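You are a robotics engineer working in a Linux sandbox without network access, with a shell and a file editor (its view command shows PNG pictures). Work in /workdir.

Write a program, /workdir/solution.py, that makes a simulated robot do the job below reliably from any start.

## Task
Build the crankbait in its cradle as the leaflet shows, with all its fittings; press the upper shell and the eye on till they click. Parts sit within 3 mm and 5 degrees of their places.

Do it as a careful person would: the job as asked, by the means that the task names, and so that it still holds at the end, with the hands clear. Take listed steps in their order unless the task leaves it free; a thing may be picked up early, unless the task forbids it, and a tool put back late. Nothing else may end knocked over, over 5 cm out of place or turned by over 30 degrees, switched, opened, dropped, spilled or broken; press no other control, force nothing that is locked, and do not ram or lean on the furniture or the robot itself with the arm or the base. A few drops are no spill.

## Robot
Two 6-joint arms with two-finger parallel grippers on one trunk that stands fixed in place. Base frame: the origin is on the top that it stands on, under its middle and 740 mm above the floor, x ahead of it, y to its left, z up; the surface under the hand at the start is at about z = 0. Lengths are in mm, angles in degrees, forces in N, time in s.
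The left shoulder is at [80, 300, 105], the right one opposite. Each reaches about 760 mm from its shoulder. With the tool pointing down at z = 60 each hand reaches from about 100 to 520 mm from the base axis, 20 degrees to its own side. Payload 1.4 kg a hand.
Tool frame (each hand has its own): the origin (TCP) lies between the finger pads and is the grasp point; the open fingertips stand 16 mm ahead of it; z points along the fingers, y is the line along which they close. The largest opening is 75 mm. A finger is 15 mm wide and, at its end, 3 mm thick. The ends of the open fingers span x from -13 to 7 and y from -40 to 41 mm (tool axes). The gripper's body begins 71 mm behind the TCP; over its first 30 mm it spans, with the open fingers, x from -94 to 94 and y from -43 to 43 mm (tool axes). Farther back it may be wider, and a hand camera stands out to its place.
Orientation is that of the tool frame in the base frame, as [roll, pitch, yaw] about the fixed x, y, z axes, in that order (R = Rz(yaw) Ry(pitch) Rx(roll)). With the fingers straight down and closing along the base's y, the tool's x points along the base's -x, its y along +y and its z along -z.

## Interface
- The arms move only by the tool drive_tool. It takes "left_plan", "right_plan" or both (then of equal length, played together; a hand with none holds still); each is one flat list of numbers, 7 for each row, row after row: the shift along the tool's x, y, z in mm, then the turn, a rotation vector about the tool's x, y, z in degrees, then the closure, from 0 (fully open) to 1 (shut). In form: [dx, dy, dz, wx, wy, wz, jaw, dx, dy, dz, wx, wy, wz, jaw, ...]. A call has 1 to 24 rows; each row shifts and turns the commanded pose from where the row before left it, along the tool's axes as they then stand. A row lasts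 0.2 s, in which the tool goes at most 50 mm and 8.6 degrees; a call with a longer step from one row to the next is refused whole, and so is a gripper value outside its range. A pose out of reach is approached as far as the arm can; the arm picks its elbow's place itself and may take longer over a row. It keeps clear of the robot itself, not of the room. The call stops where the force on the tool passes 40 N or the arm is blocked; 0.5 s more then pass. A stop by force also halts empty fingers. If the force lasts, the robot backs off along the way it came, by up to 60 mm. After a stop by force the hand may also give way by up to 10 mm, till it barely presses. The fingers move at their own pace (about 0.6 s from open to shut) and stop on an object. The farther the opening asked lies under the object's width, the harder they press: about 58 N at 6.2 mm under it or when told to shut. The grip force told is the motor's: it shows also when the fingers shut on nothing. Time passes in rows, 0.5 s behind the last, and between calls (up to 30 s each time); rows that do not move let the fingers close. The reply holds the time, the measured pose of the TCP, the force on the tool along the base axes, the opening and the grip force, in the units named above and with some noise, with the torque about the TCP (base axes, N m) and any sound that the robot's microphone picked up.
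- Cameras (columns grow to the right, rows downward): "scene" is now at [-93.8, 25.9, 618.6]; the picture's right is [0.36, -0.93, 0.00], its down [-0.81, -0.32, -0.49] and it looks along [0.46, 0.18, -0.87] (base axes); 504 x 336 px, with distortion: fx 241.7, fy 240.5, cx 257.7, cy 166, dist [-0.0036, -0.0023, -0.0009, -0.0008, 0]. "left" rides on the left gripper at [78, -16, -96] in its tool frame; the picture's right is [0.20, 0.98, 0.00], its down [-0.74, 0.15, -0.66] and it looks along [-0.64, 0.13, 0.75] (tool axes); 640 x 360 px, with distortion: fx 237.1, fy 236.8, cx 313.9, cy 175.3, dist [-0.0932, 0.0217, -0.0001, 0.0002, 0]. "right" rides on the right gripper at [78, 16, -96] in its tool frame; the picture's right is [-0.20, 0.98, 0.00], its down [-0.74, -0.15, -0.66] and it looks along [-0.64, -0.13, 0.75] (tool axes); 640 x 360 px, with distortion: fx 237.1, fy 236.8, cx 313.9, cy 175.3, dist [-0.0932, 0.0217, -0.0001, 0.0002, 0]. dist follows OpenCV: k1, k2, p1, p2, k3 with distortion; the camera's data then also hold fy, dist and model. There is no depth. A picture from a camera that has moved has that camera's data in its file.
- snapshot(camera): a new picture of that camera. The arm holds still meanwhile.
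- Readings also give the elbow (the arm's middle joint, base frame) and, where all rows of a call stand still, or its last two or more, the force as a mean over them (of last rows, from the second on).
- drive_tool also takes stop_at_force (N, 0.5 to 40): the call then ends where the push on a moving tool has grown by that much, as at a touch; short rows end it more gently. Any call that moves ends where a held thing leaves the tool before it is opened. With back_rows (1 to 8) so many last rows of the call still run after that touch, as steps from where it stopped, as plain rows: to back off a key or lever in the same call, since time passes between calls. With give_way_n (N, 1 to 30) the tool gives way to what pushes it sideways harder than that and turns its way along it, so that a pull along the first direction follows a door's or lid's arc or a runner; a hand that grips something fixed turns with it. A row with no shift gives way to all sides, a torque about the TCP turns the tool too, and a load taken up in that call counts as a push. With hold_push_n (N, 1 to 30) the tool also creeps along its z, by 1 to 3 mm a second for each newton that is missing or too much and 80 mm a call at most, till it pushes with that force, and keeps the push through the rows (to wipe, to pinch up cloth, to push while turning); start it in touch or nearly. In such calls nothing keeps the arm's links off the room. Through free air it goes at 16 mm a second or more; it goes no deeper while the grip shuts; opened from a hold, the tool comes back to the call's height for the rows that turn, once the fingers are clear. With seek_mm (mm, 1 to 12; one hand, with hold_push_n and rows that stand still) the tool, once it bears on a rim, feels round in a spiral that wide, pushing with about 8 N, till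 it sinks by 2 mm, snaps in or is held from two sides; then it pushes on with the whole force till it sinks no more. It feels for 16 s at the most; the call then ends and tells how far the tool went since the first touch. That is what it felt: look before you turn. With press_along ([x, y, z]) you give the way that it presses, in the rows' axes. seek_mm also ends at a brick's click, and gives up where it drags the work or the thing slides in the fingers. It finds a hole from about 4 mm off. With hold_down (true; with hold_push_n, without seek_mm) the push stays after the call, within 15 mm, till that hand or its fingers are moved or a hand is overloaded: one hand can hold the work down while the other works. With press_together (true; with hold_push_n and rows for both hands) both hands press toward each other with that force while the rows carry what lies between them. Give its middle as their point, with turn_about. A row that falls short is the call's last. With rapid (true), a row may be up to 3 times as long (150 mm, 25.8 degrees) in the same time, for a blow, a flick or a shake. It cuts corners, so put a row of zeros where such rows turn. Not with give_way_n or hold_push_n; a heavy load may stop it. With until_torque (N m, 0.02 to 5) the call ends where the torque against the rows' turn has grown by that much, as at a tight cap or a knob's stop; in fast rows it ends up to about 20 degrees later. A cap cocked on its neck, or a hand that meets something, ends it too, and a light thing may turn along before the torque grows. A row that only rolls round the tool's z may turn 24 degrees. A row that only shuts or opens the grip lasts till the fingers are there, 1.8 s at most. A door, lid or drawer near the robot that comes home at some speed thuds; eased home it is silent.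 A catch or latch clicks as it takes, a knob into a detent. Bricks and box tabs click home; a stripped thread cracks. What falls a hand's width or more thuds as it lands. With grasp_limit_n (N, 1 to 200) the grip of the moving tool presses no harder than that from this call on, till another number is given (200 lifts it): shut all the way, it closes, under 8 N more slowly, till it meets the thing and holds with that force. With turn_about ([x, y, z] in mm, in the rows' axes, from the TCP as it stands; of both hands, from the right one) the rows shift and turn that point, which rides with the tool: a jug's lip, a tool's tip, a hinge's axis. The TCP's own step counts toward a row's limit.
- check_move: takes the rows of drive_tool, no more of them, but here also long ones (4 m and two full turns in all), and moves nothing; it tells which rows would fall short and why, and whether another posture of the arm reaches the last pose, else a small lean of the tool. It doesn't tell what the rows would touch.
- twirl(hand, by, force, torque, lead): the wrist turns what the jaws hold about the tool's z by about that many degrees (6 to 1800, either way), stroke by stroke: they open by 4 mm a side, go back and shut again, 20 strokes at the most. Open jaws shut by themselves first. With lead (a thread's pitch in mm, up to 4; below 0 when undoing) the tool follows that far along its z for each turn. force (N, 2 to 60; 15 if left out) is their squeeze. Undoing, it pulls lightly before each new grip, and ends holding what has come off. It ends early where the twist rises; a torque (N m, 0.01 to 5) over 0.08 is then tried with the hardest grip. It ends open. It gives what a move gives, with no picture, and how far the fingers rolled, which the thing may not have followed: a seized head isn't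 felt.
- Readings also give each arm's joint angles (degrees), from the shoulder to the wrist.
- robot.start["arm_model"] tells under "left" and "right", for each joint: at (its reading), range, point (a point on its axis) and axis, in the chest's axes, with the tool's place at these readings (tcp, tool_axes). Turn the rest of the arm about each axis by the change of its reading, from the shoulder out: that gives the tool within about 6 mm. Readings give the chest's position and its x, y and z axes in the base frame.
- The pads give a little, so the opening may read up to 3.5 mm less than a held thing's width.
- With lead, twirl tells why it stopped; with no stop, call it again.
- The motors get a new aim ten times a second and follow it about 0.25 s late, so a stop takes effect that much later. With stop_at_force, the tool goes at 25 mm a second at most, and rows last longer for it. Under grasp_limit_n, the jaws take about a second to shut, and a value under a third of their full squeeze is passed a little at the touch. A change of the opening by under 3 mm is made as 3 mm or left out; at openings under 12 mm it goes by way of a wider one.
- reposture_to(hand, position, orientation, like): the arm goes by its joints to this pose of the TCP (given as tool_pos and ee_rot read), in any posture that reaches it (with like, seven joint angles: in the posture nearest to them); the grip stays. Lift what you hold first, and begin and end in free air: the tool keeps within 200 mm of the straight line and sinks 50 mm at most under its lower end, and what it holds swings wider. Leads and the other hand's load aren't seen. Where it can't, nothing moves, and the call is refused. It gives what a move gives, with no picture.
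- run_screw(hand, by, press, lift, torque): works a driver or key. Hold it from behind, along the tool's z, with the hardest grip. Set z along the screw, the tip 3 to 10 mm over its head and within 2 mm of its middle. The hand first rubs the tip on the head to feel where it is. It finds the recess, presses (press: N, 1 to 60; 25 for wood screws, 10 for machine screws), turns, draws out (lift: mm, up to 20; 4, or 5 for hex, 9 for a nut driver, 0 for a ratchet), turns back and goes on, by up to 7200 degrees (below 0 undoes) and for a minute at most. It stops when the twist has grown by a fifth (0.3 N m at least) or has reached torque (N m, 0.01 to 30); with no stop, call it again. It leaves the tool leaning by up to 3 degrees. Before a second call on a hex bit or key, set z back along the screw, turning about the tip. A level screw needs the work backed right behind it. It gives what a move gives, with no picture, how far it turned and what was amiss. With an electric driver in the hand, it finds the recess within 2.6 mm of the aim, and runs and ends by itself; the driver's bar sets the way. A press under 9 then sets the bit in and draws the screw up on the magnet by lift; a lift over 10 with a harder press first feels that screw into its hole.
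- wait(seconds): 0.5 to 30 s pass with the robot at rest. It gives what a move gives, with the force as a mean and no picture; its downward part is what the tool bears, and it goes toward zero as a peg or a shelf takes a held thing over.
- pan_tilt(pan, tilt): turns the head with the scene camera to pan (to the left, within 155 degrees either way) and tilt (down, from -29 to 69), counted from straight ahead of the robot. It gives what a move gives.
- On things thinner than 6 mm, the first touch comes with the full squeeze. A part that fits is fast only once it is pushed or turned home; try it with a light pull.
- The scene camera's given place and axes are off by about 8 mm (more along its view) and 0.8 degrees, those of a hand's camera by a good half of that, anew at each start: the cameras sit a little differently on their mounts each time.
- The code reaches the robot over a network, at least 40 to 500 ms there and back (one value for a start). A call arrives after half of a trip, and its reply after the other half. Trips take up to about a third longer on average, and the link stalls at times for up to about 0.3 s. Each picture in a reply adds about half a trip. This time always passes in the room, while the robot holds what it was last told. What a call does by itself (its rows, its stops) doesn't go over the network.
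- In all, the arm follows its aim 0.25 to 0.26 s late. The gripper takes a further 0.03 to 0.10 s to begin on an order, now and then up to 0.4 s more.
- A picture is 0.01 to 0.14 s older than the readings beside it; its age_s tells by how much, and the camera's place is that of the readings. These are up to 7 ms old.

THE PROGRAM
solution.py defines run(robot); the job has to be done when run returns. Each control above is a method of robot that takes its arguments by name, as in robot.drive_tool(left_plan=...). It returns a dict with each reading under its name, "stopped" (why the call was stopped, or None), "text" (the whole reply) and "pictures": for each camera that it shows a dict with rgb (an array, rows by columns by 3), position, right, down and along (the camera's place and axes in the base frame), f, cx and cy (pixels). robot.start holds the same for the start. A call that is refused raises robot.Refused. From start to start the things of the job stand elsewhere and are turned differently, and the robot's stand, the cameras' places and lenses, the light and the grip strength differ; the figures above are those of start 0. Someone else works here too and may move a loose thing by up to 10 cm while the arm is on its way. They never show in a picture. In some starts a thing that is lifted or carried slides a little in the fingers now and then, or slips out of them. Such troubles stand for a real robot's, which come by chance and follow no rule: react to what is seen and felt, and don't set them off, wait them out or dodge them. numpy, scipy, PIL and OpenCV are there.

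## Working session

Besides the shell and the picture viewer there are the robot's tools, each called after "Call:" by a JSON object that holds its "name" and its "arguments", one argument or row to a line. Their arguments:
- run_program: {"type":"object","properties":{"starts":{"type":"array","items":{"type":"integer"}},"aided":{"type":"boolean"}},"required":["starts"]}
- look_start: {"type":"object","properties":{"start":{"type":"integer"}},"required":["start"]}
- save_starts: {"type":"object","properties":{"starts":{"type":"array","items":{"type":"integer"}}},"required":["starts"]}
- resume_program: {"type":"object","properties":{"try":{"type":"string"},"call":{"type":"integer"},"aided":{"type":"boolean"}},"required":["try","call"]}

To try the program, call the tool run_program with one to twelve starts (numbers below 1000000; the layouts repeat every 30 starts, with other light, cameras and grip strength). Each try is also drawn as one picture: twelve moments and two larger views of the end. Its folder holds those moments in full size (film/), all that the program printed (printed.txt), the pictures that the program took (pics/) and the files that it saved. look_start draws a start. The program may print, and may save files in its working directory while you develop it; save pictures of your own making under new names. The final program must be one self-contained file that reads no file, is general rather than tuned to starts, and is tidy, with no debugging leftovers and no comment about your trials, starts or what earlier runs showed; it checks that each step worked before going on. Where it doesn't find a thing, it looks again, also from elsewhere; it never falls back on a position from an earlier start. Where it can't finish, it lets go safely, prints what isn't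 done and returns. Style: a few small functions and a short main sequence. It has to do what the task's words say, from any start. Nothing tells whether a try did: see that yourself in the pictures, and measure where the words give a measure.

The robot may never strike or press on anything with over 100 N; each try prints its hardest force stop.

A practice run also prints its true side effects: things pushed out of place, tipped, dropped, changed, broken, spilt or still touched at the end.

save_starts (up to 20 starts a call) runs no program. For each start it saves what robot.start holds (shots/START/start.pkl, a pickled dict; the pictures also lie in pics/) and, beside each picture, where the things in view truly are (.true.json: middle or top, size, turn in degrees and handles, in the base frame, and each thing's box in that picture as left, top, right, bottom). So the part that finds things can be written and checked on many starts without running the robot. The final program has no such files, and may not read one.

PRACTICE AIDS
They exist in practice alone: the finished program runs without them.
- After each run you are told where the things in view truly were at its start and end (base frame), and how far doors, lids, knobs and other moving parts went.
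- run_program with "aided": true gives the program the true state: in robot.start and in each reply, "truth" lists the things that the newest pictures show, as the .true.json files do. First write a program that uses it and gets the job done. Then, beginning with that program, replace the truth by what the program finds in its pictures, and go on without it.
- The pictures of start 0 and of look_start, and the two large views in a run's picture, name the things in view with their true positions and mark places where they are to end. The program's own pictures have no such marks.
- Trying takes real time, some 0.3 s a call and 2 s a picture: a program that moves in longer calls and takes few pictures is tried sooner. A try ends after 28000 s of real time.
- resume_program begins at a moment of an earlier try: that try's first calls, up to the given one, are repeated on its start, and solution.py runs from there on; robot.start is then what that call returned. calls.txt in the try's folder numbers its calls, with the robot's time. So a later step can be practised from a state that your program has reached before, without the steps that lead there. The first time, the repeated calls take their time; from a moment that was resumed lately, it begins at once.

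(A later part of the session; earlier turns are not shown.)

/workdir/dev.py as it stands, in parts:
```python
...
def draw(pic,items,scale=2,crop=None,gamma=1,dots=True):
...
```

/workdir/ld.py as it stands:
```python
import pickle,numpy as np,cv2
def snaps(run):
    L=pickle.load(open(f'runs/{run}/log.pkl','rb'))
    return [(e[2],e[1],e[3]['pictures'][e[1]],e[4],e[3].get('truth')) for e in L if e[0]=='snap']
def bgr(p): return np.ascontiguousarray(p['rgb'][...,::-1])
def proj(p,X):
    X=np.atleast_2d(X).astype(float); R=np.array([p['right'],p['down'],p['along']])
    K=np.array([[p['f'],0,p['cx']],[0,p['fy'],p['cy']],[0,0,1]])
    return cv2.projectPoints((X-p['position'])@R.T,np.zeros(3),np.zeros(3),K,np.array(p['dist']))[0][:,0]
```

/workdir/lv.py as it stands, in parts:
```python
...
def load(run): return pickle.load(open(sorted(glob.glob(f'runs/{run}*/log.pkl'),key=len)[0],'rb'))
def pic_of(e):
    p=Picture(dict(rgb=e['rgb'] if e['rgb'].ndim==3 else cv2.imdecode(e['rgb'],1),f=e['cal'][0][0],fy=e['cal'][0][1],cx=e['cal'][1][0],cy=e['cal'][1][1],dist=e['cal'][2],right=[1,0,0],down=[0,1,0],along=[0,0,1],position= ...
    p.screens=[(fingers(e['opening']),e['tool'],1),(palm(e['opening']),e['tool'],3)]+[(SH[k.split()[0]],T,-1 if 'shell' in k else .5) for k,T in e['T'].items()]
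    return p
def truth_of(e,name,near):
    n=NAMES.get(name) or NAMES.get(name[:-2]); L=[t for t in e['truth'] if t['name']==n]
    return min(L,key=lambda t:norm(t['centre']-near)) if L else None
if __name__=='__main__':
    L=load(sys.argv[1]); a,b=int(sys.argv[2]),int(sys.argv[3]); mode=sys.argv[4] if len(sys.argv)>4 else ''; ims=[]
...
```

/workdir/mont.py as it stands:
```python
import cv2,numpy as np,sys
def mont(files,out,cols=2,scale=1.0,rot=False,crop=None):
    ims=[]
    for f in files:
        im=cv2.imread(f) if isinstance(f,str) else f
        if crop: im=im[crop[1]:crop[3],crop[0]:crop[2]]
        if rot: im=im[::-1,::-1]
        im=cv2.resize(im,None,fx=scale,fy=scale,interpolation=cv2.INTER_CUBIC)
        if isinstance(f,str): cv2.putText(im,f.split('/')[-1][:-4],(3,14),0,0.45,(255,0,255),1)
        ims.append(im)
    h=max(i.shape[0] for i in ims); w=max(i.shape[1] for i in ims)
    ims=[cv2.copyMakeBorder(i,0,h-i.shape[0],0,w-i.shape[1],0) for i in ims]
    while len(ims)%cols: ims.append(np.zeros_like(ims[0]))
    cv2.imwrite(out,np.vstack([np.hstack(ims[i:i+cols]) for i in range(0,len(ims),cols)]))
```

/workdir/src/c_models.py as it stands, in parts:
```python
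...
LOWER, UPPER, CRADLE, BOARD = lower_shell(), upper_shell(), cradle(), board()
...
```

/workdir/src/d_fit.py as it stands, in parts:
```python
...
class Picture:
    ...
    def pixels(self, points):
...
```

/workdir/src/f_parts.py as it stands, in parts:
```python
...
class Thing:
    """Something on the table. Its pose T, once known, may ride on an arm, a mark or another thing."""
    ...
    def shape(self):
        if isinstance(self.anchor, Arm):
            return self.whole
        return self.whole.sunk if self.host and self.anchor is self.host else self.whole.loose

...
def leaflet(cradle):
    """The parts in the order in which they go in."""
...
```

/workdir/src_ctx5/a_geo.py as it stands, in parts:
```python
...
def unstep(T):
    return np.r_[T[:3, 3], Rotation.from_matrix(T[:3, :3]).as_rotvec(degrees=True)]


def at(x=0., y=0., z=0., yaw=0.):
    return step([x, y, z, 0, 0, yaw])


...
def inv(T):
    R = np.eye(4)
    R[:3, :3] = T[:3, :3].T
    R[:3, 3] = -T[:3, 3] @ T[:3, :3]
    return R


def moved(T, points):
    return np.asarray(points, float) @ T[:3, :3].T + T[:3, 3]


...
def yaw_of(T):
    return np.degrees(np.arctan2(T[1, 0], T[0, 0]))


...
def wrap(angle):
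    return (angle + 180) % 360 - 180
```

```bash
cd /workdir; cat runs/019_start2/printed.txt runs/019_start5/printed.txt | cut -c1-200 | head -30; python3 lv.py 019_start0 100 442 2>&1 | grep -v -E "refit|pick" | cut -c1-190 | sed 's/hanger /h/; s/tip \[[^]]*\]//' | head -110
```

```text
#64 lower shell
   work True [ 0.9  0.2 -0.1]
#101 hanger 1
no hand can move the hanger 1; trying again
no hand can move the hanger 1; trying again
no hand can move the hanger 1; trying again
no hand can move the hanger 1; trying again
no hand can move the hanger 1; trying again
no hand can move the hanger 1; trying again
no hand can move the hanger 1; trying again
#60 lower shell
   work True [ 0.  -0.4  1.3]
#93 hanger 1
no hand can move the hanger 1; trying again
no hand can move the hanger 1; trying again
no hand can move the hanger 1; trying again
no hand can move the hanger 1; trying again
no hand can move the hanger 1; trying again
no hand can move the hanger 1; trying again
no hand can move the hanger 1; trying again
no hand can move the hanger 1; trying again
no hand can move the hanger 1; trying again
no hand can move the hanger 1; trying again
no hand can move the hanger 1; trying again
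no hand can move the hanger 1; trying again
GIVEN UP the hanger 1 would not go in
#107 hanger 2
#101 lower shell view1108<examine l  o65.0 F0.1 cb fit [288.9 144.3  23.8] y-47.1 t0.1 s0.96 n482 true [293, 148, 20] y-46 t0
#114 h1 track1399<set_down l  o11.1 F-0.6 b fit [192.1   1.5  17.1] y107.1 t0.8 s0.76 n78 true [209, 7, 19] y109 t3
#116 h1 track1399<set_down l  o11.1 F-0.9 b fit [189.2  -1.9   4.2] y105.6 t0.2 s0.84 n78 true [206, 4, 5] y106 t2
#121 h1 view1108<examine l  o23.1 F1.2 b fit [190.4  -1.4   0.1] y104.5 t1.0 s0.80 n166 true [207, 4, 1] y106 t0
#123 h1 view1108<examine l  o23.1 F-1.1 cbl fit [191.   -1.4   0.2] y104.8 t0.7 s0.97 n166 true [207, 4, 1] y106 t0
#138 h1 track1399<insert l  o11.1 F1.6 cbl fit [269.4 144.3  60.3] y-48.4 t1.8 s0.84 n70 true [267, 142, 62] y-48 t2
#140 h1 watch1474<line_up l  o11.1 F0.0 cl 
#142 h1 watch1474<line_up l  o11.1 F-0.5 cl 
#145 h1 watch1474<work_in l  o11.1 F0.2 cl 
#149 h1 view1108<examine l  o23.0 F-0.9 cl fit [262.8 144.3  20.8] y-46.6 t4.0 s0.65 n166 true [260, 142, 22] y-46 t0
#151 h1 view1108<examine l  o23.0 F-0.4 cbl fit [262.7 145.3  18.4] y-46.9 t1.6 s0.61 n89 true [260, 142, 22] y-46 t0
#163 h1 track1399<insert l  o11.1 F0.4 cbl fit [264.1 141.6  58.6] y-47.3 t2.0 s0.66 n134 true [261, 139, 58] y-47 t1
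#165 h1 watch1474<line_up l  o11.1 F-0.8 cbl 
#167 h1 watch1474<line_up l  o11.1 F-0.4 cbl 
#169 h1 watch1474<line_up l  o11.1 F0.1 cbl 
#172 h1 watch1474<work_in l  o11.1 F1.8 cbl 
#175 h1 track1399<insert l  o11.1 F0.5 cbl fit [265.4 143.3  62.5] y-46.7 t4.1 s0.67 n136 true [262, 140, 60] y-47 t0
#177 h1 watch1474<line_up l  o11.1 F-0.7 cbl 
#179 h1 watch1474<line_up l  o11.1 F-0.9 cbl 
#182 h1 watch1474<work_in l  o11.1 F0.3 cbl 
#186 h1 view1108<examine l  o23.1 F-1.1 cbl fit [264.3 145.6  21.2] y-47.7 t2.8 s0.62 n166 true [262, 143, 22] y-47 t0
#188 h1 view1108<examine l  o23.1 F-1.9 cbl fit [264.8 145.9  22.4] y-47.7 t4.5 s0.90 n166 true [262, 143, 22] y-47 t0
#200 h1 track1399<insert l  o11.2 F0.9 cl fit [263.4 145.   58. ] y-46.7 t1.0 s0.75 n60 true [261, 143, 59] y-47 t2
#202 h1 watch1474<line_up l  o11.2 F-0.4 cl 
#205 h1 watch1474<work_in l  o11.2 F1.6 cl 
#208 h1 track1399<insert l  o11.2 F0.4 cbl fit [262.8 144.4  57.5] y-48.3 t0.6 s0.72 n61 true [260, 142, 59] y-48 t4
#210 h1 watch1474<line_up l  o11.2 F0.2 cl 
#212 h1 watch1474<line_up l  o11.2 F-0.8 cl 
#215 h1 watch1474<work_in l  o11.2 F0.6 cl 
#219 h1 view1108<examine l  o23.1 F-0.7 cl fit [262.4 144.4  20.5] y-47.4 t4.1 s0.60 n166 true [260, 142, 22] y-47 t0
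#221 h1 view1108<examine l  o23.1 F0.1 cbl fit [262.8 145.3  18.1] y-47.6 t1.4 s0.56 n87 true [260, 142, 22] y-47 t0
#233 h1 track1399<insert l  o11.1 F-0.2  fit [261.3 143.8  57. ] y-47.1 t1.5 s0.79 n78 true [259, 142, 57] y-48 t1
#235 h1 track1399<set_down l  o11.1 F0.9  fit [261.8 142.7  43.6] y-47.5 t0.6 s0.81 n79 true [259, 141, 44] y-47 t1
#237 h1 track1399<set_down l  o11.1 F2.0  fit [261.  145.1  29.6] y-45.0 t8.8 s0.89 n75 true [258, 142, 29] y-45 t8
#242 h1 view1108<examine l  o23.1 F-0.6 c fit [261.1 145.5  22.1] y-46.3 t1.6 s0.73 n166 true [258, 142, 27] y-46 t24
#244 h1 view1108<examine l  o23.1 F-1.2 c fit [261.6 145.6  21.1] y-46.3 t10.7 s0.56 n147 true [258, 142, 27] y-46 t24
#256 h1 track1399<insert l  o11.1 F0.2 cb fit [263.5 143.8  57.6] y-47.2 t0.7 s0.89 n141 true [261, 142, 59] y-47 t1
#258 h1 watch1474<line_up l  o11.1 F0.0 cb 
#261 h1 watch1474<work_in l  o11.1 F-0.9 cbl 
#265 h1 view1108<examine l  o23.1 F-0.4 cbl fit [264.  145.4  23.1] y-47.3 t1.8 s0.57 n166 true [261, 143, 22] y-46 t0
#267 h1 view1108<examine l  o23.1 F0.5 cbl fit [264.1 145.1  23.4] y-47.6 t5.5 s0.79 n166 true [261, 143, 22] y-46 t0
#279 h1 track1399<insert l  o11.1 F-0.7 cbl fit [263.1 145.6  55.3] y-47.4 t2.3 s0.66 n135 true [260, 143, 54] y-47 t3
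#281 h1 watch1474<line_up l  o11.1 F-0.8 cbl 
#283 h1 watch1474<line_up l  o11.1 F-0.9 cbl 
#285 h1 watch1474<line_up l  o11.1 F-0.6 cbl 
#288 h1 watch1474<work_in l  o11.1 F2.3 cbl 
#291 h1 track1399<insert l  o11.1 F0.5 cbl fit [264.7 142.9  60.3] y-46.6 t11.3 s0.83 n132 true [262, 140, 60] y-46 t6
#293 h1 watch1474<line_up l  o11.1 F0.6 cbl 
#295 h1 watch1474<line_up l  o11.1 F-1.7 cbl 
#297 h1 watch1474<line_up l  o11.1 F-0.2 cbl 
#300 h1 watch1474<work_in l  o11.1 F2.5 cbl 
#303 h1 track1399<insert l  o11.1 F0.7 cbl fit [265.3 146.   68.8] y-43.8 t12.6 s0.74 n141 true [263, 141, 61] y-45 t9
#305 h1 watch1474<line_up l  o11.1 F-0.5 cbl 
#307 h1 watch1474<line_up l  o11.1 F-1.0 cbl 
#309 h1 watch1474<line_up l  o11.1 F-0.6 cbl 
#312 h1 watch1474<work_in l  o11.1 F1.3 cbl 
#315 h1 track1399<set_down l  o11.1 F-0.2 cbl fit [188.5   3.5  17.7] y90.0 t9.9 s0.83 n134 true [205, 6, 17] y91 t10
#317 h1 track1399<set_down l  o11.1 F0.1 cl fit [188.6  -0.5   5.9] y90.4 t12.0 s0.92 n132 true [205, 3, 5] y92 t12
#322 h1 view1108<examine l  o23.0 F-1.1 cbl fit [189.7  -1.4   0.4] y91.1 t0.9 s0.92 n166 true [206, 1, 1] y92 t0
#324 h1 view1108<examine l  o23.0 F-0.5 b fit [189.3  -1.7   0.7] y91.1 t2.4 s0.95 n166 true [206, 1, 1] y92 t0
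#339 h1 track1399<insert l  o11.1 F-0.8 cbl fit [263.4 146.5  56.5] y-47.3 t1.3 s0.80 n60 true [260, 144, 58] y-48 t1
#342 h1 watch1474<line_up l  o11.1 F-1.0 cl 
#344 h1 watch1474<line_up l  o11.1 F-0.4 cl 
#347 h1 watch1474<work_in l  o11.1 F-0.2 cl 
#351 h1 view1108<examine l  o23.0 F-0.4 cl fit [264.  144.8  21.4] y-48.6 t3.5 s0.61 n160 true [261, 143, 22] y-48 t0
#353 h1 view1108<examine l  o23.0 F1.2 cbl fit [264.3 145.3  20.7] y-47.6 t4.0 s0.63 n166 true [261, 143, 22] y-48 t0
#365 h2 track1399<insert l  o11.1 F1.9 cbl fit [293.1 113.4  54.1] y-49.3 t1.3 s0.83 n81 true [290, 111, 56] y-48 t3
#367 h2 watch1474<line_up l  o11.1 F-0.5 cl 
#369 h2 watch1474<line_up l  o11.1 F0.1 cl 
#371 h2 watch1474<line_up l  o11.1 F-1.0 l 
#373 h2 hook_in1494<hook_in l  o11.1 F0.0 cl 
#375 h2 hook_in1496<hook_in l  o11.1 F-0.3 cl 
#377 h2 watch1474<hook_in l  o11.1 F-0.8 l 
#381 h2 view1108<examine l  o23.1 F0.0 cl fit [295.6 116.9  20.5] y-46.6 t0.9 s0.76 n166 true [293, 115, 22] y-46 t0
#383 h2 view1108<examine l  o23.1 F-1.5 cl fit [295.7 116.1  22.4] y-47.6 t4.8 s0.75 n166 true [293, 115, 22] y-46 t0
#395 h2 track1399<insert l  o11.1 F-0.4 cbl fit [296.1 115.6  58. ] y-47.2 t0.8 s0.83 n73 true [294, 115, 59] y-46 t1
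#397 h2 watch1474<line_up l  o11.1 F-0.4 l 
#400 h2 hook_in1494<hook_in l  o11.1 F-0.3 cl 
#402 h2 hook_in1496<hook_in l  o11.1 F0.4 cl 
#404 h2 watch1474<hook_in l  o11.1 F-0.2 bl 
#408 h2 view1108<examine l  o23.0 F1.6 cl fit [296.  117.4  22.4] y-46.5 t1.2 s0.60 n88 true [294, 116, 22] y-46 t0
#410 h2 view1108<examine l  o23.0 F-1.4 cl fit [296.3 117.4  22.1] y-48.0 t6.9 s0.76 n166 true [294, 116, 22] y-46 t0
#423 h2 track1399<insert l  o10.8 F0.6 cbl fit [295.4 118.6  57.5] y-46.5 t1.0 s0.85 n60 true [293, 117, 57] y-46 t3
#425 h2 watch1474<line_up l  o10.8 F-0.3 cl 
#427 h2 watch1474<line_up l  o10.8 F-0.3 cl 
#429 h2 watch1474<line_up l  o10.8 F-0.5 cl 
#432 h2 hook_in1494<hook_in l  o10.8 F-0.3 cl 
#434 h2 hook_in1496<hook_in l  o10.8 F-0.5 cl 
#436 h2 watch1474<hook_in l  o10.7 F-1.1 cbl 
#440 h2 view1108<examine l  o22.8 F0.7 cl fit [297.  117.4  21.2] y-47.8 t2.0 s0.81 n166 true [294, 116, 22] y-47 t0
#442 h2 view1108<examine l  o22.8 F-1.9 cl fit [297.  117.2  21.9] y-48.0 t1.7 s0.81 n166 true [294, 116, 22] y-47 t0
```

```bash
cd /workdir; cat > hv.py <<'EOF'
"""hv.py RUN part n1 n2 ... : zoom on a part's seat, raw and with the goal pose drawn"""
from lv import *
PARTS={p.name:p for p in leaflet(Thing('cradle',CRADLE))}
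def goal_of(e,name): return e['T']['lower shell']@PARTS[name].seat
if __name__=='__main__':
    ims=[]
    for spec in sys.argv[1:]:
        run,ns=spec.split(':'); L=load('019_start'+run if len(run)<3 else run)
        for e in L:
            if e['kind']=='look' and str(e['n']) in ns.split(','):
                p=pic_of(e); P=PARTS[e['tag']]; G=goal_of(e,e['tag']); c=p.pixels(moved(G,P.shape.middle)); s=(70,70) if 'hang' in e['tag'] else (140,140)
                for items in ([],[(P.whole,G)]):
                    im=draw(p,items,280//s[0],(c,*s),.6); cv2.putText(im,'%s %d'%(run,e['n']),(3,14),0,.5,(0,255,255),1); ims.append(im)
    mont(ims,'v/a.png',4)
EOF
python3 hv.py 0:149,151,186,188,381,383,408,410 2>&1 | head; sed -n 1,60p dev.py | cut -c1-220
```

```text
import glob,pickle,sys,os
for _f in sorted(glob.glob('/workdir/src/[a-y]_*.py')): exec(compile(open(_f).read(),_f,'exec'))
from ld import snaps
from scipy.optimize import least_squares
from mont import mont
np.set_printoptions(precision=2,suppress=True,linewidth=160)
def draw(pic,items,scale=2,crop=None,gamma=1,dots=True):
    im=(255*(pic.rgb/255)**gamma).astype(np.uint8)[...,::-1]
    im=cv2.resize(np.ascontiguousarray(im),None,fx=scale,fy=scale,interpolation=cv2.INTER_CUBIC)
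    for k,(shape,T) in enumerate(items):
        _,uv,n,t=pic.edges(shape,T)
        if len(uv)==0: continue
        off,tr=find_edges(pic.images(shape)[1],uv,n,t,1.5)
        for u,o,w in zip(uv,off,tr):
            q=((u+.5)*scale-.5)
            cv2.circle(im,(int(q[0]*16),int(q[1]*16)),10,(255,80,0) if w>.3 and abs(o)<.6 else (255,0,255),-1,cv2.LINE_AA,4)
    if crop is not None:
        c,w,h=crop; im=cv2.getRectSubPix(im,(int(w*scale),int(h*scale)),(float(round(c[0]*scale)),float(round(c[1]*scale))))
    return np.ascontiguousarray(im[::-1,::-1])
def adjust(views,build,par,sig,Ts,covs,rounds=(3,2,1.5,1.5),mask=None):
    """views: list of lists of (pic,key); build(par,key)->Shape. Joint GN over poses and shape parameters."""
    par=np.array(par,float); par0=par.copy(); sig=np.array(sig,float); Ts=list(Ts); T0=list(Ts); n=len(par); free=np.nonzero(sig>0)[0]
    for reach in rounds:
        cache={}
        def sh(j,key):
            if (j,key) not in cache:
                q=par.copy()
                if j>=0: q[j]+=.02
                cache[j,key]=build(q,key)
            return cache[j,key]
        rows=[];miss=[];tr=[]
        for i,V in enumerate(views):
            for pic,key in V:
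                T=Ts[i]; pts,uv,nn,t=pic.edges(sh(-1,key),T)
                if mask is not None: k=mask(pic,pts,uv,nn); pts,uv,nn,t=pts[k],uv[k],nn[k],t[k]
                if not len(pts): continue
                o,w=find_edges(pic,uv,nn,t,reach); J=np.zeros((len(pts),len(free)+6*len(Ts)))
                for a,d in enumerate(.01*np.eye(6)): J[:,len(free)+6*i+a]=((pic.pixels(moved(T@step(d),pts))-uv)*nn).sum(1)/.01
                for a,j in enumerate(free):
                    p2=sh(j,key).edges(moved(inv(T),pic.eye))[0]; D=norm(pts[:,None]-p2[None],axis=2); k=D.argmin(1)
                    J[:,a]=np.where(D.min(1)<.07,((pic.pixels(moved(T,p2[k]))-uv)*nn).sum(1)/.02,0)
                rows.append(J);miss.append(o);tr.append(w)
        J=np.vstack(rows);miss=np.concatenate(miss);tr=np.concatenate(tr)
        from scipy.linalg import block_diag
        F=block_diag(np.diag(1/sig[free]**2),*[np.linalg.inv(c) for c in covs]); off=np.concatenate([(par-par0)[free]]+[unstep(inv(a)@b) for a,b in zip(T0,Ts)]); ch=np.zeros(len(off))
        for width in np.geomspace(reach,max(.3,reach/5),5):
            w=tr/(1+((miss-J@ch)/width)**2)**2/.16; H=J.T@(w[:,None]*J)+F; ch=np.linalg.solve(H,J.T@(w*miss)-F@off)
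        par[free]+=ch[:len(free)]; Ts=[T@step(ch[len(free)+6*i:][:6]) for i,T in enumerate(Ts)]
    print('median res %.3f n %d'%(np.median(abs(miss-J@ch)[tr>.3]),len(miss)),'sd',np.sqrt(np.diag(np.linalg.inv(H))[:len(free)]))
    return par,Ts
def toolpose(r,side):
    T=at(*r[side+'_tool_pos']); T[:3,:3]=Rotation.from_euler('xyz',r[side+'_ee_rot'],degrees=True).as_matrix(); return T
def placed(shape,T):
    s=Shape(shape.colour,[moved(T,x) for x in shape.solids],shape.tint,gap=shape.gap); s.marks=[(moved(T,p),w@T[:3,:3].T,t) for p,w,t in shape.marks]; return s
def picture(s):
    pic=Picture(s[2]); T=toolpose(s[3],s[1]); o=s[3][s[1]+'_opening']; pic.screens=[(fingers(o),T,5),(palm(o),T,5)]; return pic
import json
def layout(s):
    T={}
    for cam in('scene','left','right'):
```

View /workdir/v/a.png

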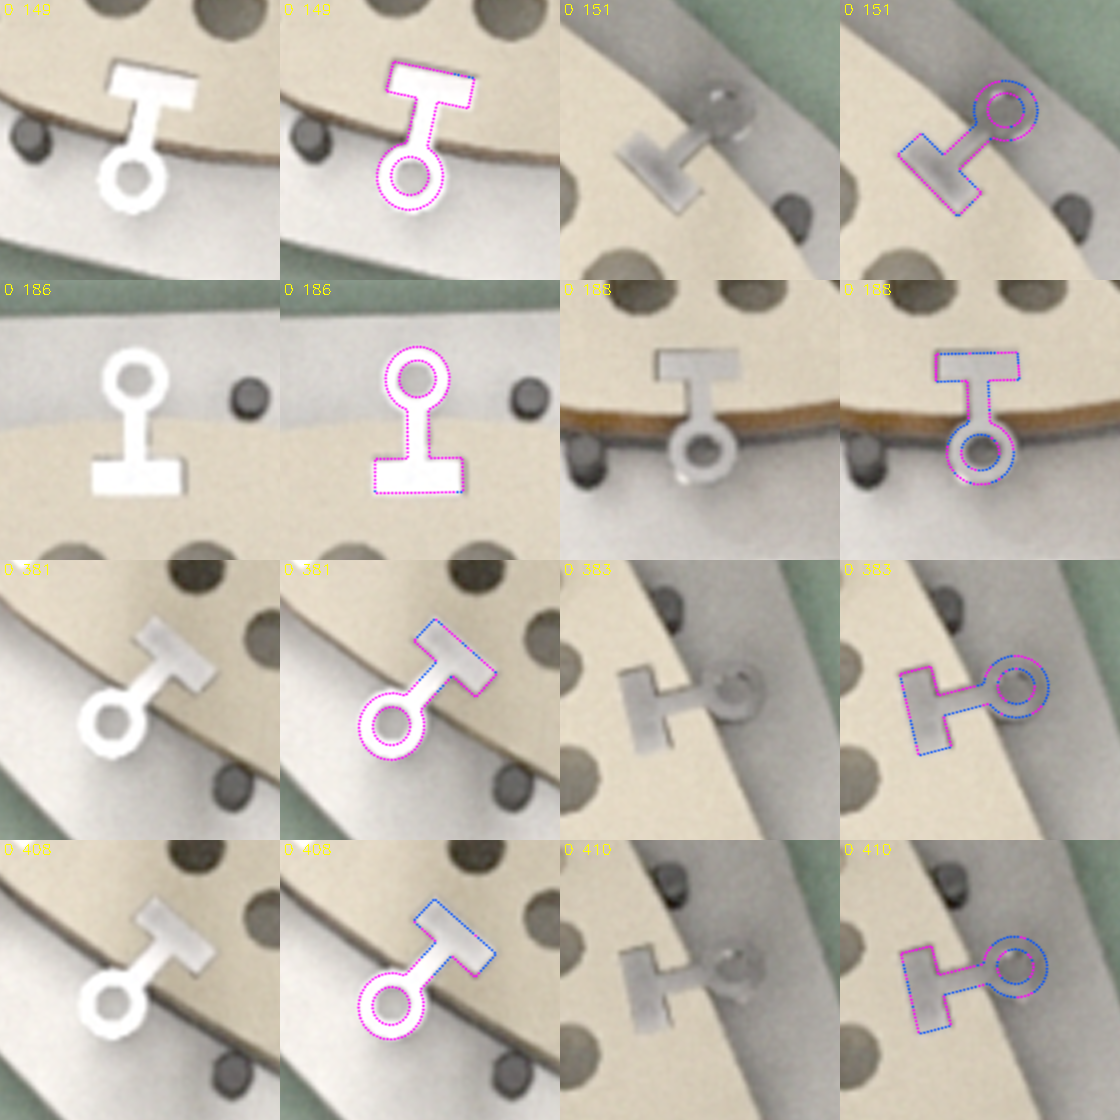

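```bash
cd /workdir; for s in 17 21 2 5; do echo == $s; python3 - $s <<'EOF'
from lv import *
L=load('019_start'+sys.argv[1]); k=0
for e in L:
    if e['kind']=='look' and e['tag']=='hanger 1' and k<5:
        k+=1; f=[f for f in e['fits'] if f[0]==['HANGER']]; t=truth_of(e,'hanger 1',e['T']['hanger 1'][:3,3])
        print(e['n'],e['where'],e['side'],'tool',unstep(e['tool'])[:3].round(1),'q',e['q'].round(0),'o',e['opening'],[(unstep(inv(e['tool'])@x[1]).round(1),round(x[2],2)) for x in f[-1:]],t and (t['centre'],t['tilt']))
EOF
done 2>&1 | cut -c1-260 | head -30
```

```text
== 17
126 refit1384<pick right tool [ 316.4 -370.8   62.5] q [-13.  12. 106.  65.  93.  -8.] o 24.8 [(array([ -21.1,    4.1,   39.5,  127.1, -126.7,    3.8]), np.float64(0.93))] ([320.0, -373.0, 23.0], 0)
129 refit1384<pick right tool [ 318.1 -366.8   51.8] q [-14.  12. 109.  62.  91.  -8.] o 24.8 [(array([ -18.3,   -1.1,   29.5,  127. , -127.5,    0.2]), np.float64(0.65))] ([320.0, -373.0, 23.0], 0)
132 pick1449<advance right tool [ 317.9 -367.4   34.8] q [-14.  13. 111.  59.  91.  -8.] o 11.1 [] ([320.0, -373.0, 24.0], 2)
134 track1399<pick right tool [ 317.5 -367.    70.1] q [-14.  11. 106.  66.  91.  -8.] o 11.1 [(array([ -18.7,   -0.7,   12.4, -129.6,  124.5,   -0.6]), np.float64(0.46))] ([319.0, -373.0, 59.0], 2)
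== 21
120 refit1384<pick right tool [233.3   6.   76.3] q [60. 17. 94. 64. 99. 81.] o 25.1 [(array([ -15.8,    4.3,   57.3,  123. , -121.9,  -10.1]), np.float64(0.94))] ([247.0, 9.0, 23.0], 0)
122 refit1384<pick right tool [238.9   8.1  54. ] q [ 60.  19.  96.  60. 100.  81.] o 25.1 [(array([ -14.7,    0.4,   34.8,  122.2, -121.6,  -10.7]), np.float64(0.97))] ([247.0, 9.0, 23.0], 0)
125 pick1449<advance right tool [239.1   7.   36. ] q [ 60.  20.  99.  56. 100.  81.] o 11.0 [] ([247.0, 8.0, 23.0], 0)
127 track1399<pick right tool [239.9   8.1  71.2] q [ 60.  19.  93.  64. 100.  81.] o 11.0 [(array([ -18.1,    0.7,   17.1,  121. , -122.9,  -10.7]), np.float64(0.84))] ([247.0, 9.0, 59.0], 0)
== 2
== 5
97 refit1384<pick right tool [308.6 -45.3  75.2] q [40. 33. 76. 78. 86. 39.] o 25.0 [(array([ -23.5,    3.3,   49.6, -122.2,  122.4,  -10.9]), np.float64(0.91))] ([313.0, -44.0, 23.0], 0)
99 refit1384<pick right tool [304.5 -42.1  52.9] q [40. 33. 80. 73. 85. 39.] o 25.0 [(array([ -23.7,   -0. ,   27. , -122.4,  122.2,  -10.4]), np.float64(0.76))] ([313.0, -44.0, 23.0], 0)
103 pick1449<advance right tool [305.5 -41.1  35. ] q [40. 34. 83. 70. 85. 39.] o 11.2 [] ([314.0, -43.0, 24.0], 5)
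105 track1399<pick right tool [306.6 -40.3  68.9] q [40. 33. 77. 77. 85. 39.] o 11.2 [(array([ -21.6,   -1.1,   10.8, -125.5,  119.3,  -10.9]), np.float64(0.67))] ([315.0, -43.0, 58.0], 5)
```

```bash
cd /workdir; cat > iv.py <<'EOF'
"""iv.py RUN a b : believed minus true pose of the tagged part, relative to the lower shell"""
from hv import *
def rel(e):
    P=PARTS[e['tag']]; S=e['T']['lower shell']; mid=moved(e['T'][e['tag']],P.whole.middle) if e['tag'] in e['T'] else None
    t=truth_of(e,e['tag'],mid if mid is not None else S[:3,3]); c=[x for x in e['truth'] if x['name']=='lure cradle']
    if not t or not c or mid is None: return ''
    C=at(*c[0]['centre'][:2],0,c[0]['yaw'])@at(-12,0,24); g=moved(P.seat if e['tag']!='eye' else P.seat,P.whole.middle)
    B=inv(S@P.seat)@e['T'][e['tag']]
    return 'belief %s rot %s | true %s y%d t%d'%((moved(inv(S),mid)-g).round(1),unstep(B)[3:].round(0),(moved(inv(C),t['centre'])-g).round(0),wrap(t['yaw']-c[0]['yaw']-yaw_of(P.seat)),t['tilt'])
if __name__=='__main__':
    L=load('019_start'+sys.argv[1] if len(sys.argv[1])<3 else sys.argv[1]); np.set_printoptions(precision=1)
    for e in L:
        if e['kind']=='look' and int(sys.argv[2])<=e['n']<=int(sys.argv[3]):
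            f=[f for f in e['fits'] if f[0] and f[0][0].lower()[:3]==e['tag'][:3]]
            print(e['n'],''.join(c for c in e['where'] if not c.isdigit()),e['side'][0],'F%.0f'%e['push'],''.join(s[0] for s in e['seen']),'s%.2f'%f[-1][2] if f else '',rel(e))
EOF
python3 iv.py 13 116 255 2>&1 | head -60
```

```text
116 view<examine l F0 cb s0.99 belief [  0.   0. -24.] rot [0. 0. 0.] | true [  1.   0. -23.] y0 t0
119 refit<pick l F-0 cbl s0.94 belief [160.9 -96.8   1.3] rot [  0.   0. -51.] | true [162. -96.   1.] y-51 t0
121 refit<pick l F0 cbl s0.65 belief [161.2 -96.5   1.3] rot [ -0.   0. -51.] | true [162. -96.   1.] y-51 t0
125 pick<advance l F1 cbl  belief [161.1 -96.3   1.3] rot [ -0.   0. -51.] | true [161. -96.   1.] y-54 t2
127 track<pick l F0 cbl s0.42 belief [161.8 -95.3  36.2] rot [  0.  -0. -51.] | true [162. -96.  36.] y-54 t2
129 track<insert l F2 cl s0.76 belief [-2.4  0.3 38.4] rot [-0.  1. -1.] | true [-1.  0. 39.] y-4 t2
131 watch<line_up l F0 cl  belief [-1.1  0.3  8.6] rot [ 0. -0.  0.] | true [-1.  0.  9.] y0 t2
133 watch<line_up l F-1 cl  belief [-0.  -0.4  6.9] rot [0. 0. 0.] | true [ 0. -1.  7.] y0 t2
136 watch<work_in l F2 cl  belief [-0.6 -1.7  2.8] rot [-0. -0. -0.] | true [-0. -2.  3.] y0 t2
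139 track<insert l F0 cl s0.78 belief [ 0.4 -0.6 39.8] rot [ 0. -1.  0.] | true [ 0. -1. 40.] y0 t1
141 watch<line_up l F-1 l  belief [-1.  -0.2  7.9] rot [ 0. -0.  0.] | true [-1. -0.  8.] y1 t2
143 watch<line_up l F-0 cl  belief [ 0.1 -0.7  7.4] rot [ 0. -0.  0.] | true [ 0. -1.  8.] y1 t2
146 watch<work_in l F2 cl  belief [-1.4 -1.1  2.3] rot [-0.  0.  0.] | true [-0. -2.  3.] y2 t3
149 track<insert l F1 cl s0.89 belief [ 0.5  0.2 38.6] rot [ 0. -0.  0.] | true [ 1. -0. 39.] y2 t3
151 watch<line_up l F-0 cl  belief [ 0.  -0.2  6.5] rot [-0.  0.  0.] | true [ 1. -0.  7.] y1 t3
154 watch<work_in l F2 cl  belief [-0.9 -0.6  2. ] rot [-1.  0. -0.] | true [-0. -2.  3.] y0 t3
157 track<set_down l F0 cl s0.69 belief [  74.3 -180.2   -2.3] rot [ -0.   0. -51.] | true [  74. -182.   -2.] y-51 t3
159 track<set_down l F1 cl s0.78 belief [  79.1 -182.3  -16.8] rot [ -0.  -0. -53.] | true [  79. -184.  -17.] y-52 t3
164 view<examine l F-0 cb s0.51 belief [  78.7 -182.7  -16.7] rot [ -0.  -1. -53.] | true [  79. -184.  -21.] y-52 t0
166 view<examine l F-1 b s0.45 belief [  78.2 -183.1  -19.6] rot [ -0.   1. -52.] | true [  79. -184.  -21.] y-52 t0
169 refit<pick l F-1 cl s0.87 belief [  78.5 -183.4  -21. ] rot [  0.   0. -52.] | true [  79. -184.  -21.] y-52 t0
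171 refit<pick l F-0 cl s0.79 belief [  79.  -182.5  -21. ] rot [  0.  -0. -53.] | true [  79. -184.  -21.] y-52 t0
176 pick<advance l F2 cl  belief [  78.9 -182.4  -21. ] rot [  0.  -0. -52.] | true [  79. -184.  -21.] y-51 t0
178 track<pick l F-2 cl s0.90 belief [  80.8 -183.2   11.7] rot [ -0.  -0. -52.] | true [  81. -185.   12.] y-51 t0
180 track<insert l F-0 cl s0.87 belief [-1.7  1.8 34.3] rot [ 0.  1. -1.] | true [-1.  0. 36.] y0 t1
182 watch<line_up l F-1 cl  belief [-0.4 -0.5  6.5] rot [-0. -0.  0.] | true [-0. -2.  8.] y1 t1
185 watch<work_in l F2 cl  belief [-0.4 -0.1 -0.8] rot [-0. -0. -0.] | true [ 0. -1. -0.] y0 t1
189 view<examine l F-0 cl s0.34 belief [-0. -0.  0.] rot [0. 0. 0.] | true [-0. -2. -0.] y0 t0
191 view<examine l F0 cl s0.82 belief [-0. -0.  0.] rot [0. 0. 0.] | true [-0. -2. -0.] y0 t0
193 view<examine l F-0 cl s0.50 belief [-2.7  1.3  6.2] rot [ 1.  7. -4.] | true [-0. -2. -0.] y0 t0
196 refit<pick l F0 cbl s0.58 belief [-0.6 -0.9  2.3] rot [ 1.  4. -2.] | true [-0. -2. -0.] y0 t0
198 refit<pick l F-0 cbl s0.60 belief [-0.5 -0.3  1.3] rot [2. 3. 1.] | true [-0. -2. -0.] y0 t0
201 pick<advance l F0 cbl  belief [-0.7 -0.1  1.7] rot [2. 2. 1.] | true [ 0. -1. -0.] y-3 t2
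203 track<pick l F-1 cbl s0.52 belief [ 1.1 -0.7 37.5] rot [2. 1. 1.] | true [ 1. -1. 36.] y-3 t1
205 track<insert l F1 cbl s0.57 belief [ 1.3 -2.9 38.6] rot [ 1.  0. -0.] | true [ 2. -3. 37.] y-4 t1
207 watch<line_up l F-0 cbl  belief [ 0.1 -1.7  7.2] rot [-0. -0.  0.] | true [ 0. -2.  6.] y-3 t2
209 watch<line_up l F-1 cbl  belief [ 1. -2.  6.] rot [-0. -0. -0.] | true [ 1. -3.  5.] y-4 t2
211 watch<line_up l F0 cbl  belief [ 0.7 -1.2  7.2] rot [-0. -0.  0.] | true [ 2. -2.  6.] y-4 t2
214 watch<work_in l F1 cbl  belief [-0.5  0.8  3.1] rot [ 1.  0. -0.] | true [ 1. -0.  2.] y-3 t4
217 track<insert l F0 cbl s0.65 belief [ 2.  -1.3 38.3] rot [ 0. -0. -0.] | true [ 3. -2. 38.] y-3 t3
219 watch<line_up l F-0 cbl  belief [ 0.5 -2.   6.8] rot [-0. -0. -0.] | true [ 2. -2.  6.] y-3 t2
221 watch<line_up l F-0 cbl  belief [ 0.8 -1.6  7.1] rot [-0. -0. -0.] | true [ 2. -2.  6.] y-3 t3
223 watch<line_up l F0 cbl  belief [ 0.6 -2.6  6. ] rot [-0.  0. -0.] | true [ 2. -3.  5.] y-3 t3
226 watch<work_in l F2 cbl  belief [-0.3  0.2  0. ] rot [ 1. -0.  0.] | true [ 1. -0. -0.] y-2 t11
230 view<examine l F-2 cbl s0.58 belief [-0. -0.  0.] rot [0. 0. 0.] | true [ 1.  1. -0.] y-2 t0
232 view<examine l F-1 cl s0.89 belief [-0.2  0.7  2.9] rot [-2. -0. -2.] | true [ 1.  1. -0.] y-2 t0
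235 refit<pick l F0 cbl s0.57 belief [0.2 0.1 1.9] rot [ 4. -4. -3.] | true [ 1.  1. -0.] y-2 t0
237 refit<pick l F-0 cbl s0.58 belief [-0.4  0.9  3.1] rot [ 4. -4. -2.] | true [ 1.  1. -0.] y-2 t0
240 pick<advance l F0 cbl  belief [0.4 0.6 2.9] rot [ 4. -3. -1.] | true [-1.  1.  1.] y-2 t2
242 track<pick l F0 cbl s0.59 belief [ 3.  -0.2 40.3] rot [ 4. -4. -1.] | true [ 3. -0. 38.] y-2 t3
244 track<insert l F0 cbl s0.59 belief [ 2.6 -0.9 36.3] rot [ 0. -1.  0.] | true [ 2. -1. 34.] y-1 t4
246 watch<line_up l F0 cbl  belief [ 0.2 -0.9  6.7] rot [-0.  0.  0.] | true [ 0. -1.  4.] y-1 t5
248 watch<line_up l F-0 cbl  belief [ 0.9 -2.3  7.4] rot [-0. -0. -0.] | true [ 0. -2.  5.] y-1 t5
250 watch<line_up l F-0 cbl  belief [ 0.5 -1.9  7.3] rot [-0. -0. -0.] | true [ 0. -2.  5.] y-2 t5
254 view<examine l F1 cbl s0.34 belief [ -1.2   0.8 -10.2] rot [0. 0. 0.] | true [ 1. -3. -2.] y-2 t43
```

```bash
cd /workdir; python3 iv.py 7 87 160 2>&1 | head -40;  python3 iv.py 7 255 284 2>&1 | head -20
```

```text
87 view<examine l F-2 cb s0.99 belief [  0.  -0. -24.] rot [0. 0. 0.] | true [  0.   0. -24.] y0 t0
91 refit<pick r F1 b s0.95 belief [  55.3 -224.9    1.3] rot [  -0.   -0. -121.] | true [  55. -226.    1.] y-122 t0
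93 refit<pick r F0 b s0.99 belief [  55.3 -225.1    1.3] rot [   0.   -0. -122.] | true [  55. -226.    1.] y-122 t0
96 pick<advance r F-0 b  belief [  55.2 -225.2    1.3] rot [  -0.    0. -122.] | true [  54. -227.    1.] y-117 t1
98 track<pick r F-0 b s0.91 belief [  53.9 -227.    37.1] rot [  -0.   -0. -122.] | true [  54. -227.   37.] y-117 t1
100 track<insert r F-2 cl s0.90 belief [ 5.7  0.9 42. ] rot [ 1. -1. -1.] | true [ 6.  0. 42.] y0 t2
104 watch<line_up r F2 cl  belief [-0.9 -1.9  5.3] rot [-1.  0.  0.] | true [-1. -2.  6.] y0 t3
106 watch<line_up r F-1 cl  belief [1.4 0.4 7.2] rot [ 0. -0. -0.] | true [1. 0. 7.] y-1 t4
108 watch<line_up r F0 cl  belief [-0.6  0.6  8.6] rot [ 0. -0.  0.] | true [-1.  0.  9.] y-1 t4
111 watch<work_in r F1 cl  belief [-0.1  1.3  2. ] rot [ 0. -0.  0.] | true [-1.  1.  2.] y-1 t4
114 track<insert r F1 cl s0.89 belief [-0.2  1.4 39.9] rot [ 1. -0.  0.] | true [-1.  1. 40.] y-1 t4
118 watch<line_up r F-0 cl  belief [0.1 2.6 9.8] rot [ 1. -0. -0.] | true [ 0.  3. 11.] y-1 t11
122 watch<line_up r F2 cl  belief [-0.1 -0.4  3.4] rot [-0.  0. -0.] | true [-1. -1.  5.] y-2 t11
125 watch<work_in r F-1 cl  belief [1.8 2.5 4.2] rot [ 1. -0.  0.] | true [1. 3. 7.] y-2 t19
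128 track<insert r F1 cl s0.86 belief [ 9.8 23.5 35.5] rot [ 7. -3.  0.] | true [ 9. 23. 38.] y-3 t25
130 track<set_down r F-1 cl s0.90 belief [ -48.5 -157.1   -4.1] rot [-0.  1. 90.] | true [ -52. -156.   -6.] y90 t1
133 track<set_down r F-1 cl s0.92 belief [ -49.6 -158.3  -16.1] rot [-0. -0. 91.] | true [ -53. -157.  -18.] y90 t1
138 view<examine r F-2 cl s0.63 belief [ -47.8 -157.   -16.2] rot [-0. -1. 91.] | true [ -51. -157.  -21.] y90 t0
140 view<examine r F-1 cbl s1.00 belief [ -48.8 -157.5  -19.1] rot [-1. -2. 90.] | true [ -51. -157.  -21.] y90 t0
145 refit<pick l F1 cbl s1.00 belief [ -48.5 -157.   -21. ] rot [ 0.  0. 91.] | true [ -51. -157.  -21.] y90 t0
147 refit<pick l F-0 cb s1.00 belief [ -48.5 -157.3  -21. ] rot [ 0.  0. 90.] | true [ -51. -157.  -21.] y90 t0
152 pick<advance l F2 b  belief [ -48.5 -157.1  -21. ] rot [-0.  0. 91.] | true [ -51. -158.  -21.] y90 t1
154 track<pick l F-1 cbl s0.93 belief [ -47.2 -159.7   14.3] rot [-1.  0. 90.] | true [ -50. -159.   14.] y90 t1
157 track<insert l F0 cl s0.97 belief [ 5.3 -2.1 38.6] rot [ 0. -2. -1.] | true [ 4. -2. 39.] y-1 t2
159 watch<line_up l F0 cl  belief [-0.3 -0.2  6.8] rot [-0. -0.  0.] | true [-1.  0.  7.] y0 t1
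258 refit<pick r F-0 b s0.99 belief [ -14.3 -270.7    1.3] rot [  -0.   -0. -122.] | true [ -15. -272.    1.] y-122 t0
260 refit<pick r F-0 b s0.99 belief [ -14.1 -270.8    1.3] rot [   0.   -0. -122.] | true [ -15. -272.    1.] y-122 t0
264 pick<advance r F0 b  belief [ -13.9 -270.9    1.3] rot [   0.    0. -122.] | true [ -15. -273.    1.] y-118 t2
266 track<pick r F1 b s0.82 belief [ -14.2 -271.4   38.2] rot [  -0.   -0. -121.] | true [ -14. -273.   38.] y-118 t2
268 track<insert r F-2 cl s0.99 belief [ 4.2  0.5 43.3] rot [ 1. -1. -1.] | true [ 3. -0. 44.] y1 t1
270 watch<line_up r F1 cl  belief [-2.9  0.2  4.4] rot [-1.  0.  0.] | true [-3. -0.  5.] y0 t2
272 watch<line_up r F-0 cl  belief [-1.8  1.3  6.6] rot [-0.  0. -0.] | true [-2.  1.  7.] y0 t2
275 watch<line_up r F-0 cl  belief [ 0.4 -0.5  5.9] rot [-0.  0.  0.] | true [ 0. -1.  6.] y0 t2
278 watch<work_in r F-1 cl  belief [-0.2  0.8  0. ] rot [ 0. -0. -0.] | true [-1. -0. -0.] y0 t2
282 view<examine r F-1 cl s0.52 belief [0. 0. 0.] rot [0. 0. 0.] | true [-1.  1. -0.] y0 t0
284 view<examine r F-2 cl s0.92 belief [-0.6 -0.  -1.4] rot [-0.  3. -0.] | true [-1.  1. -0.] y0 t0
```

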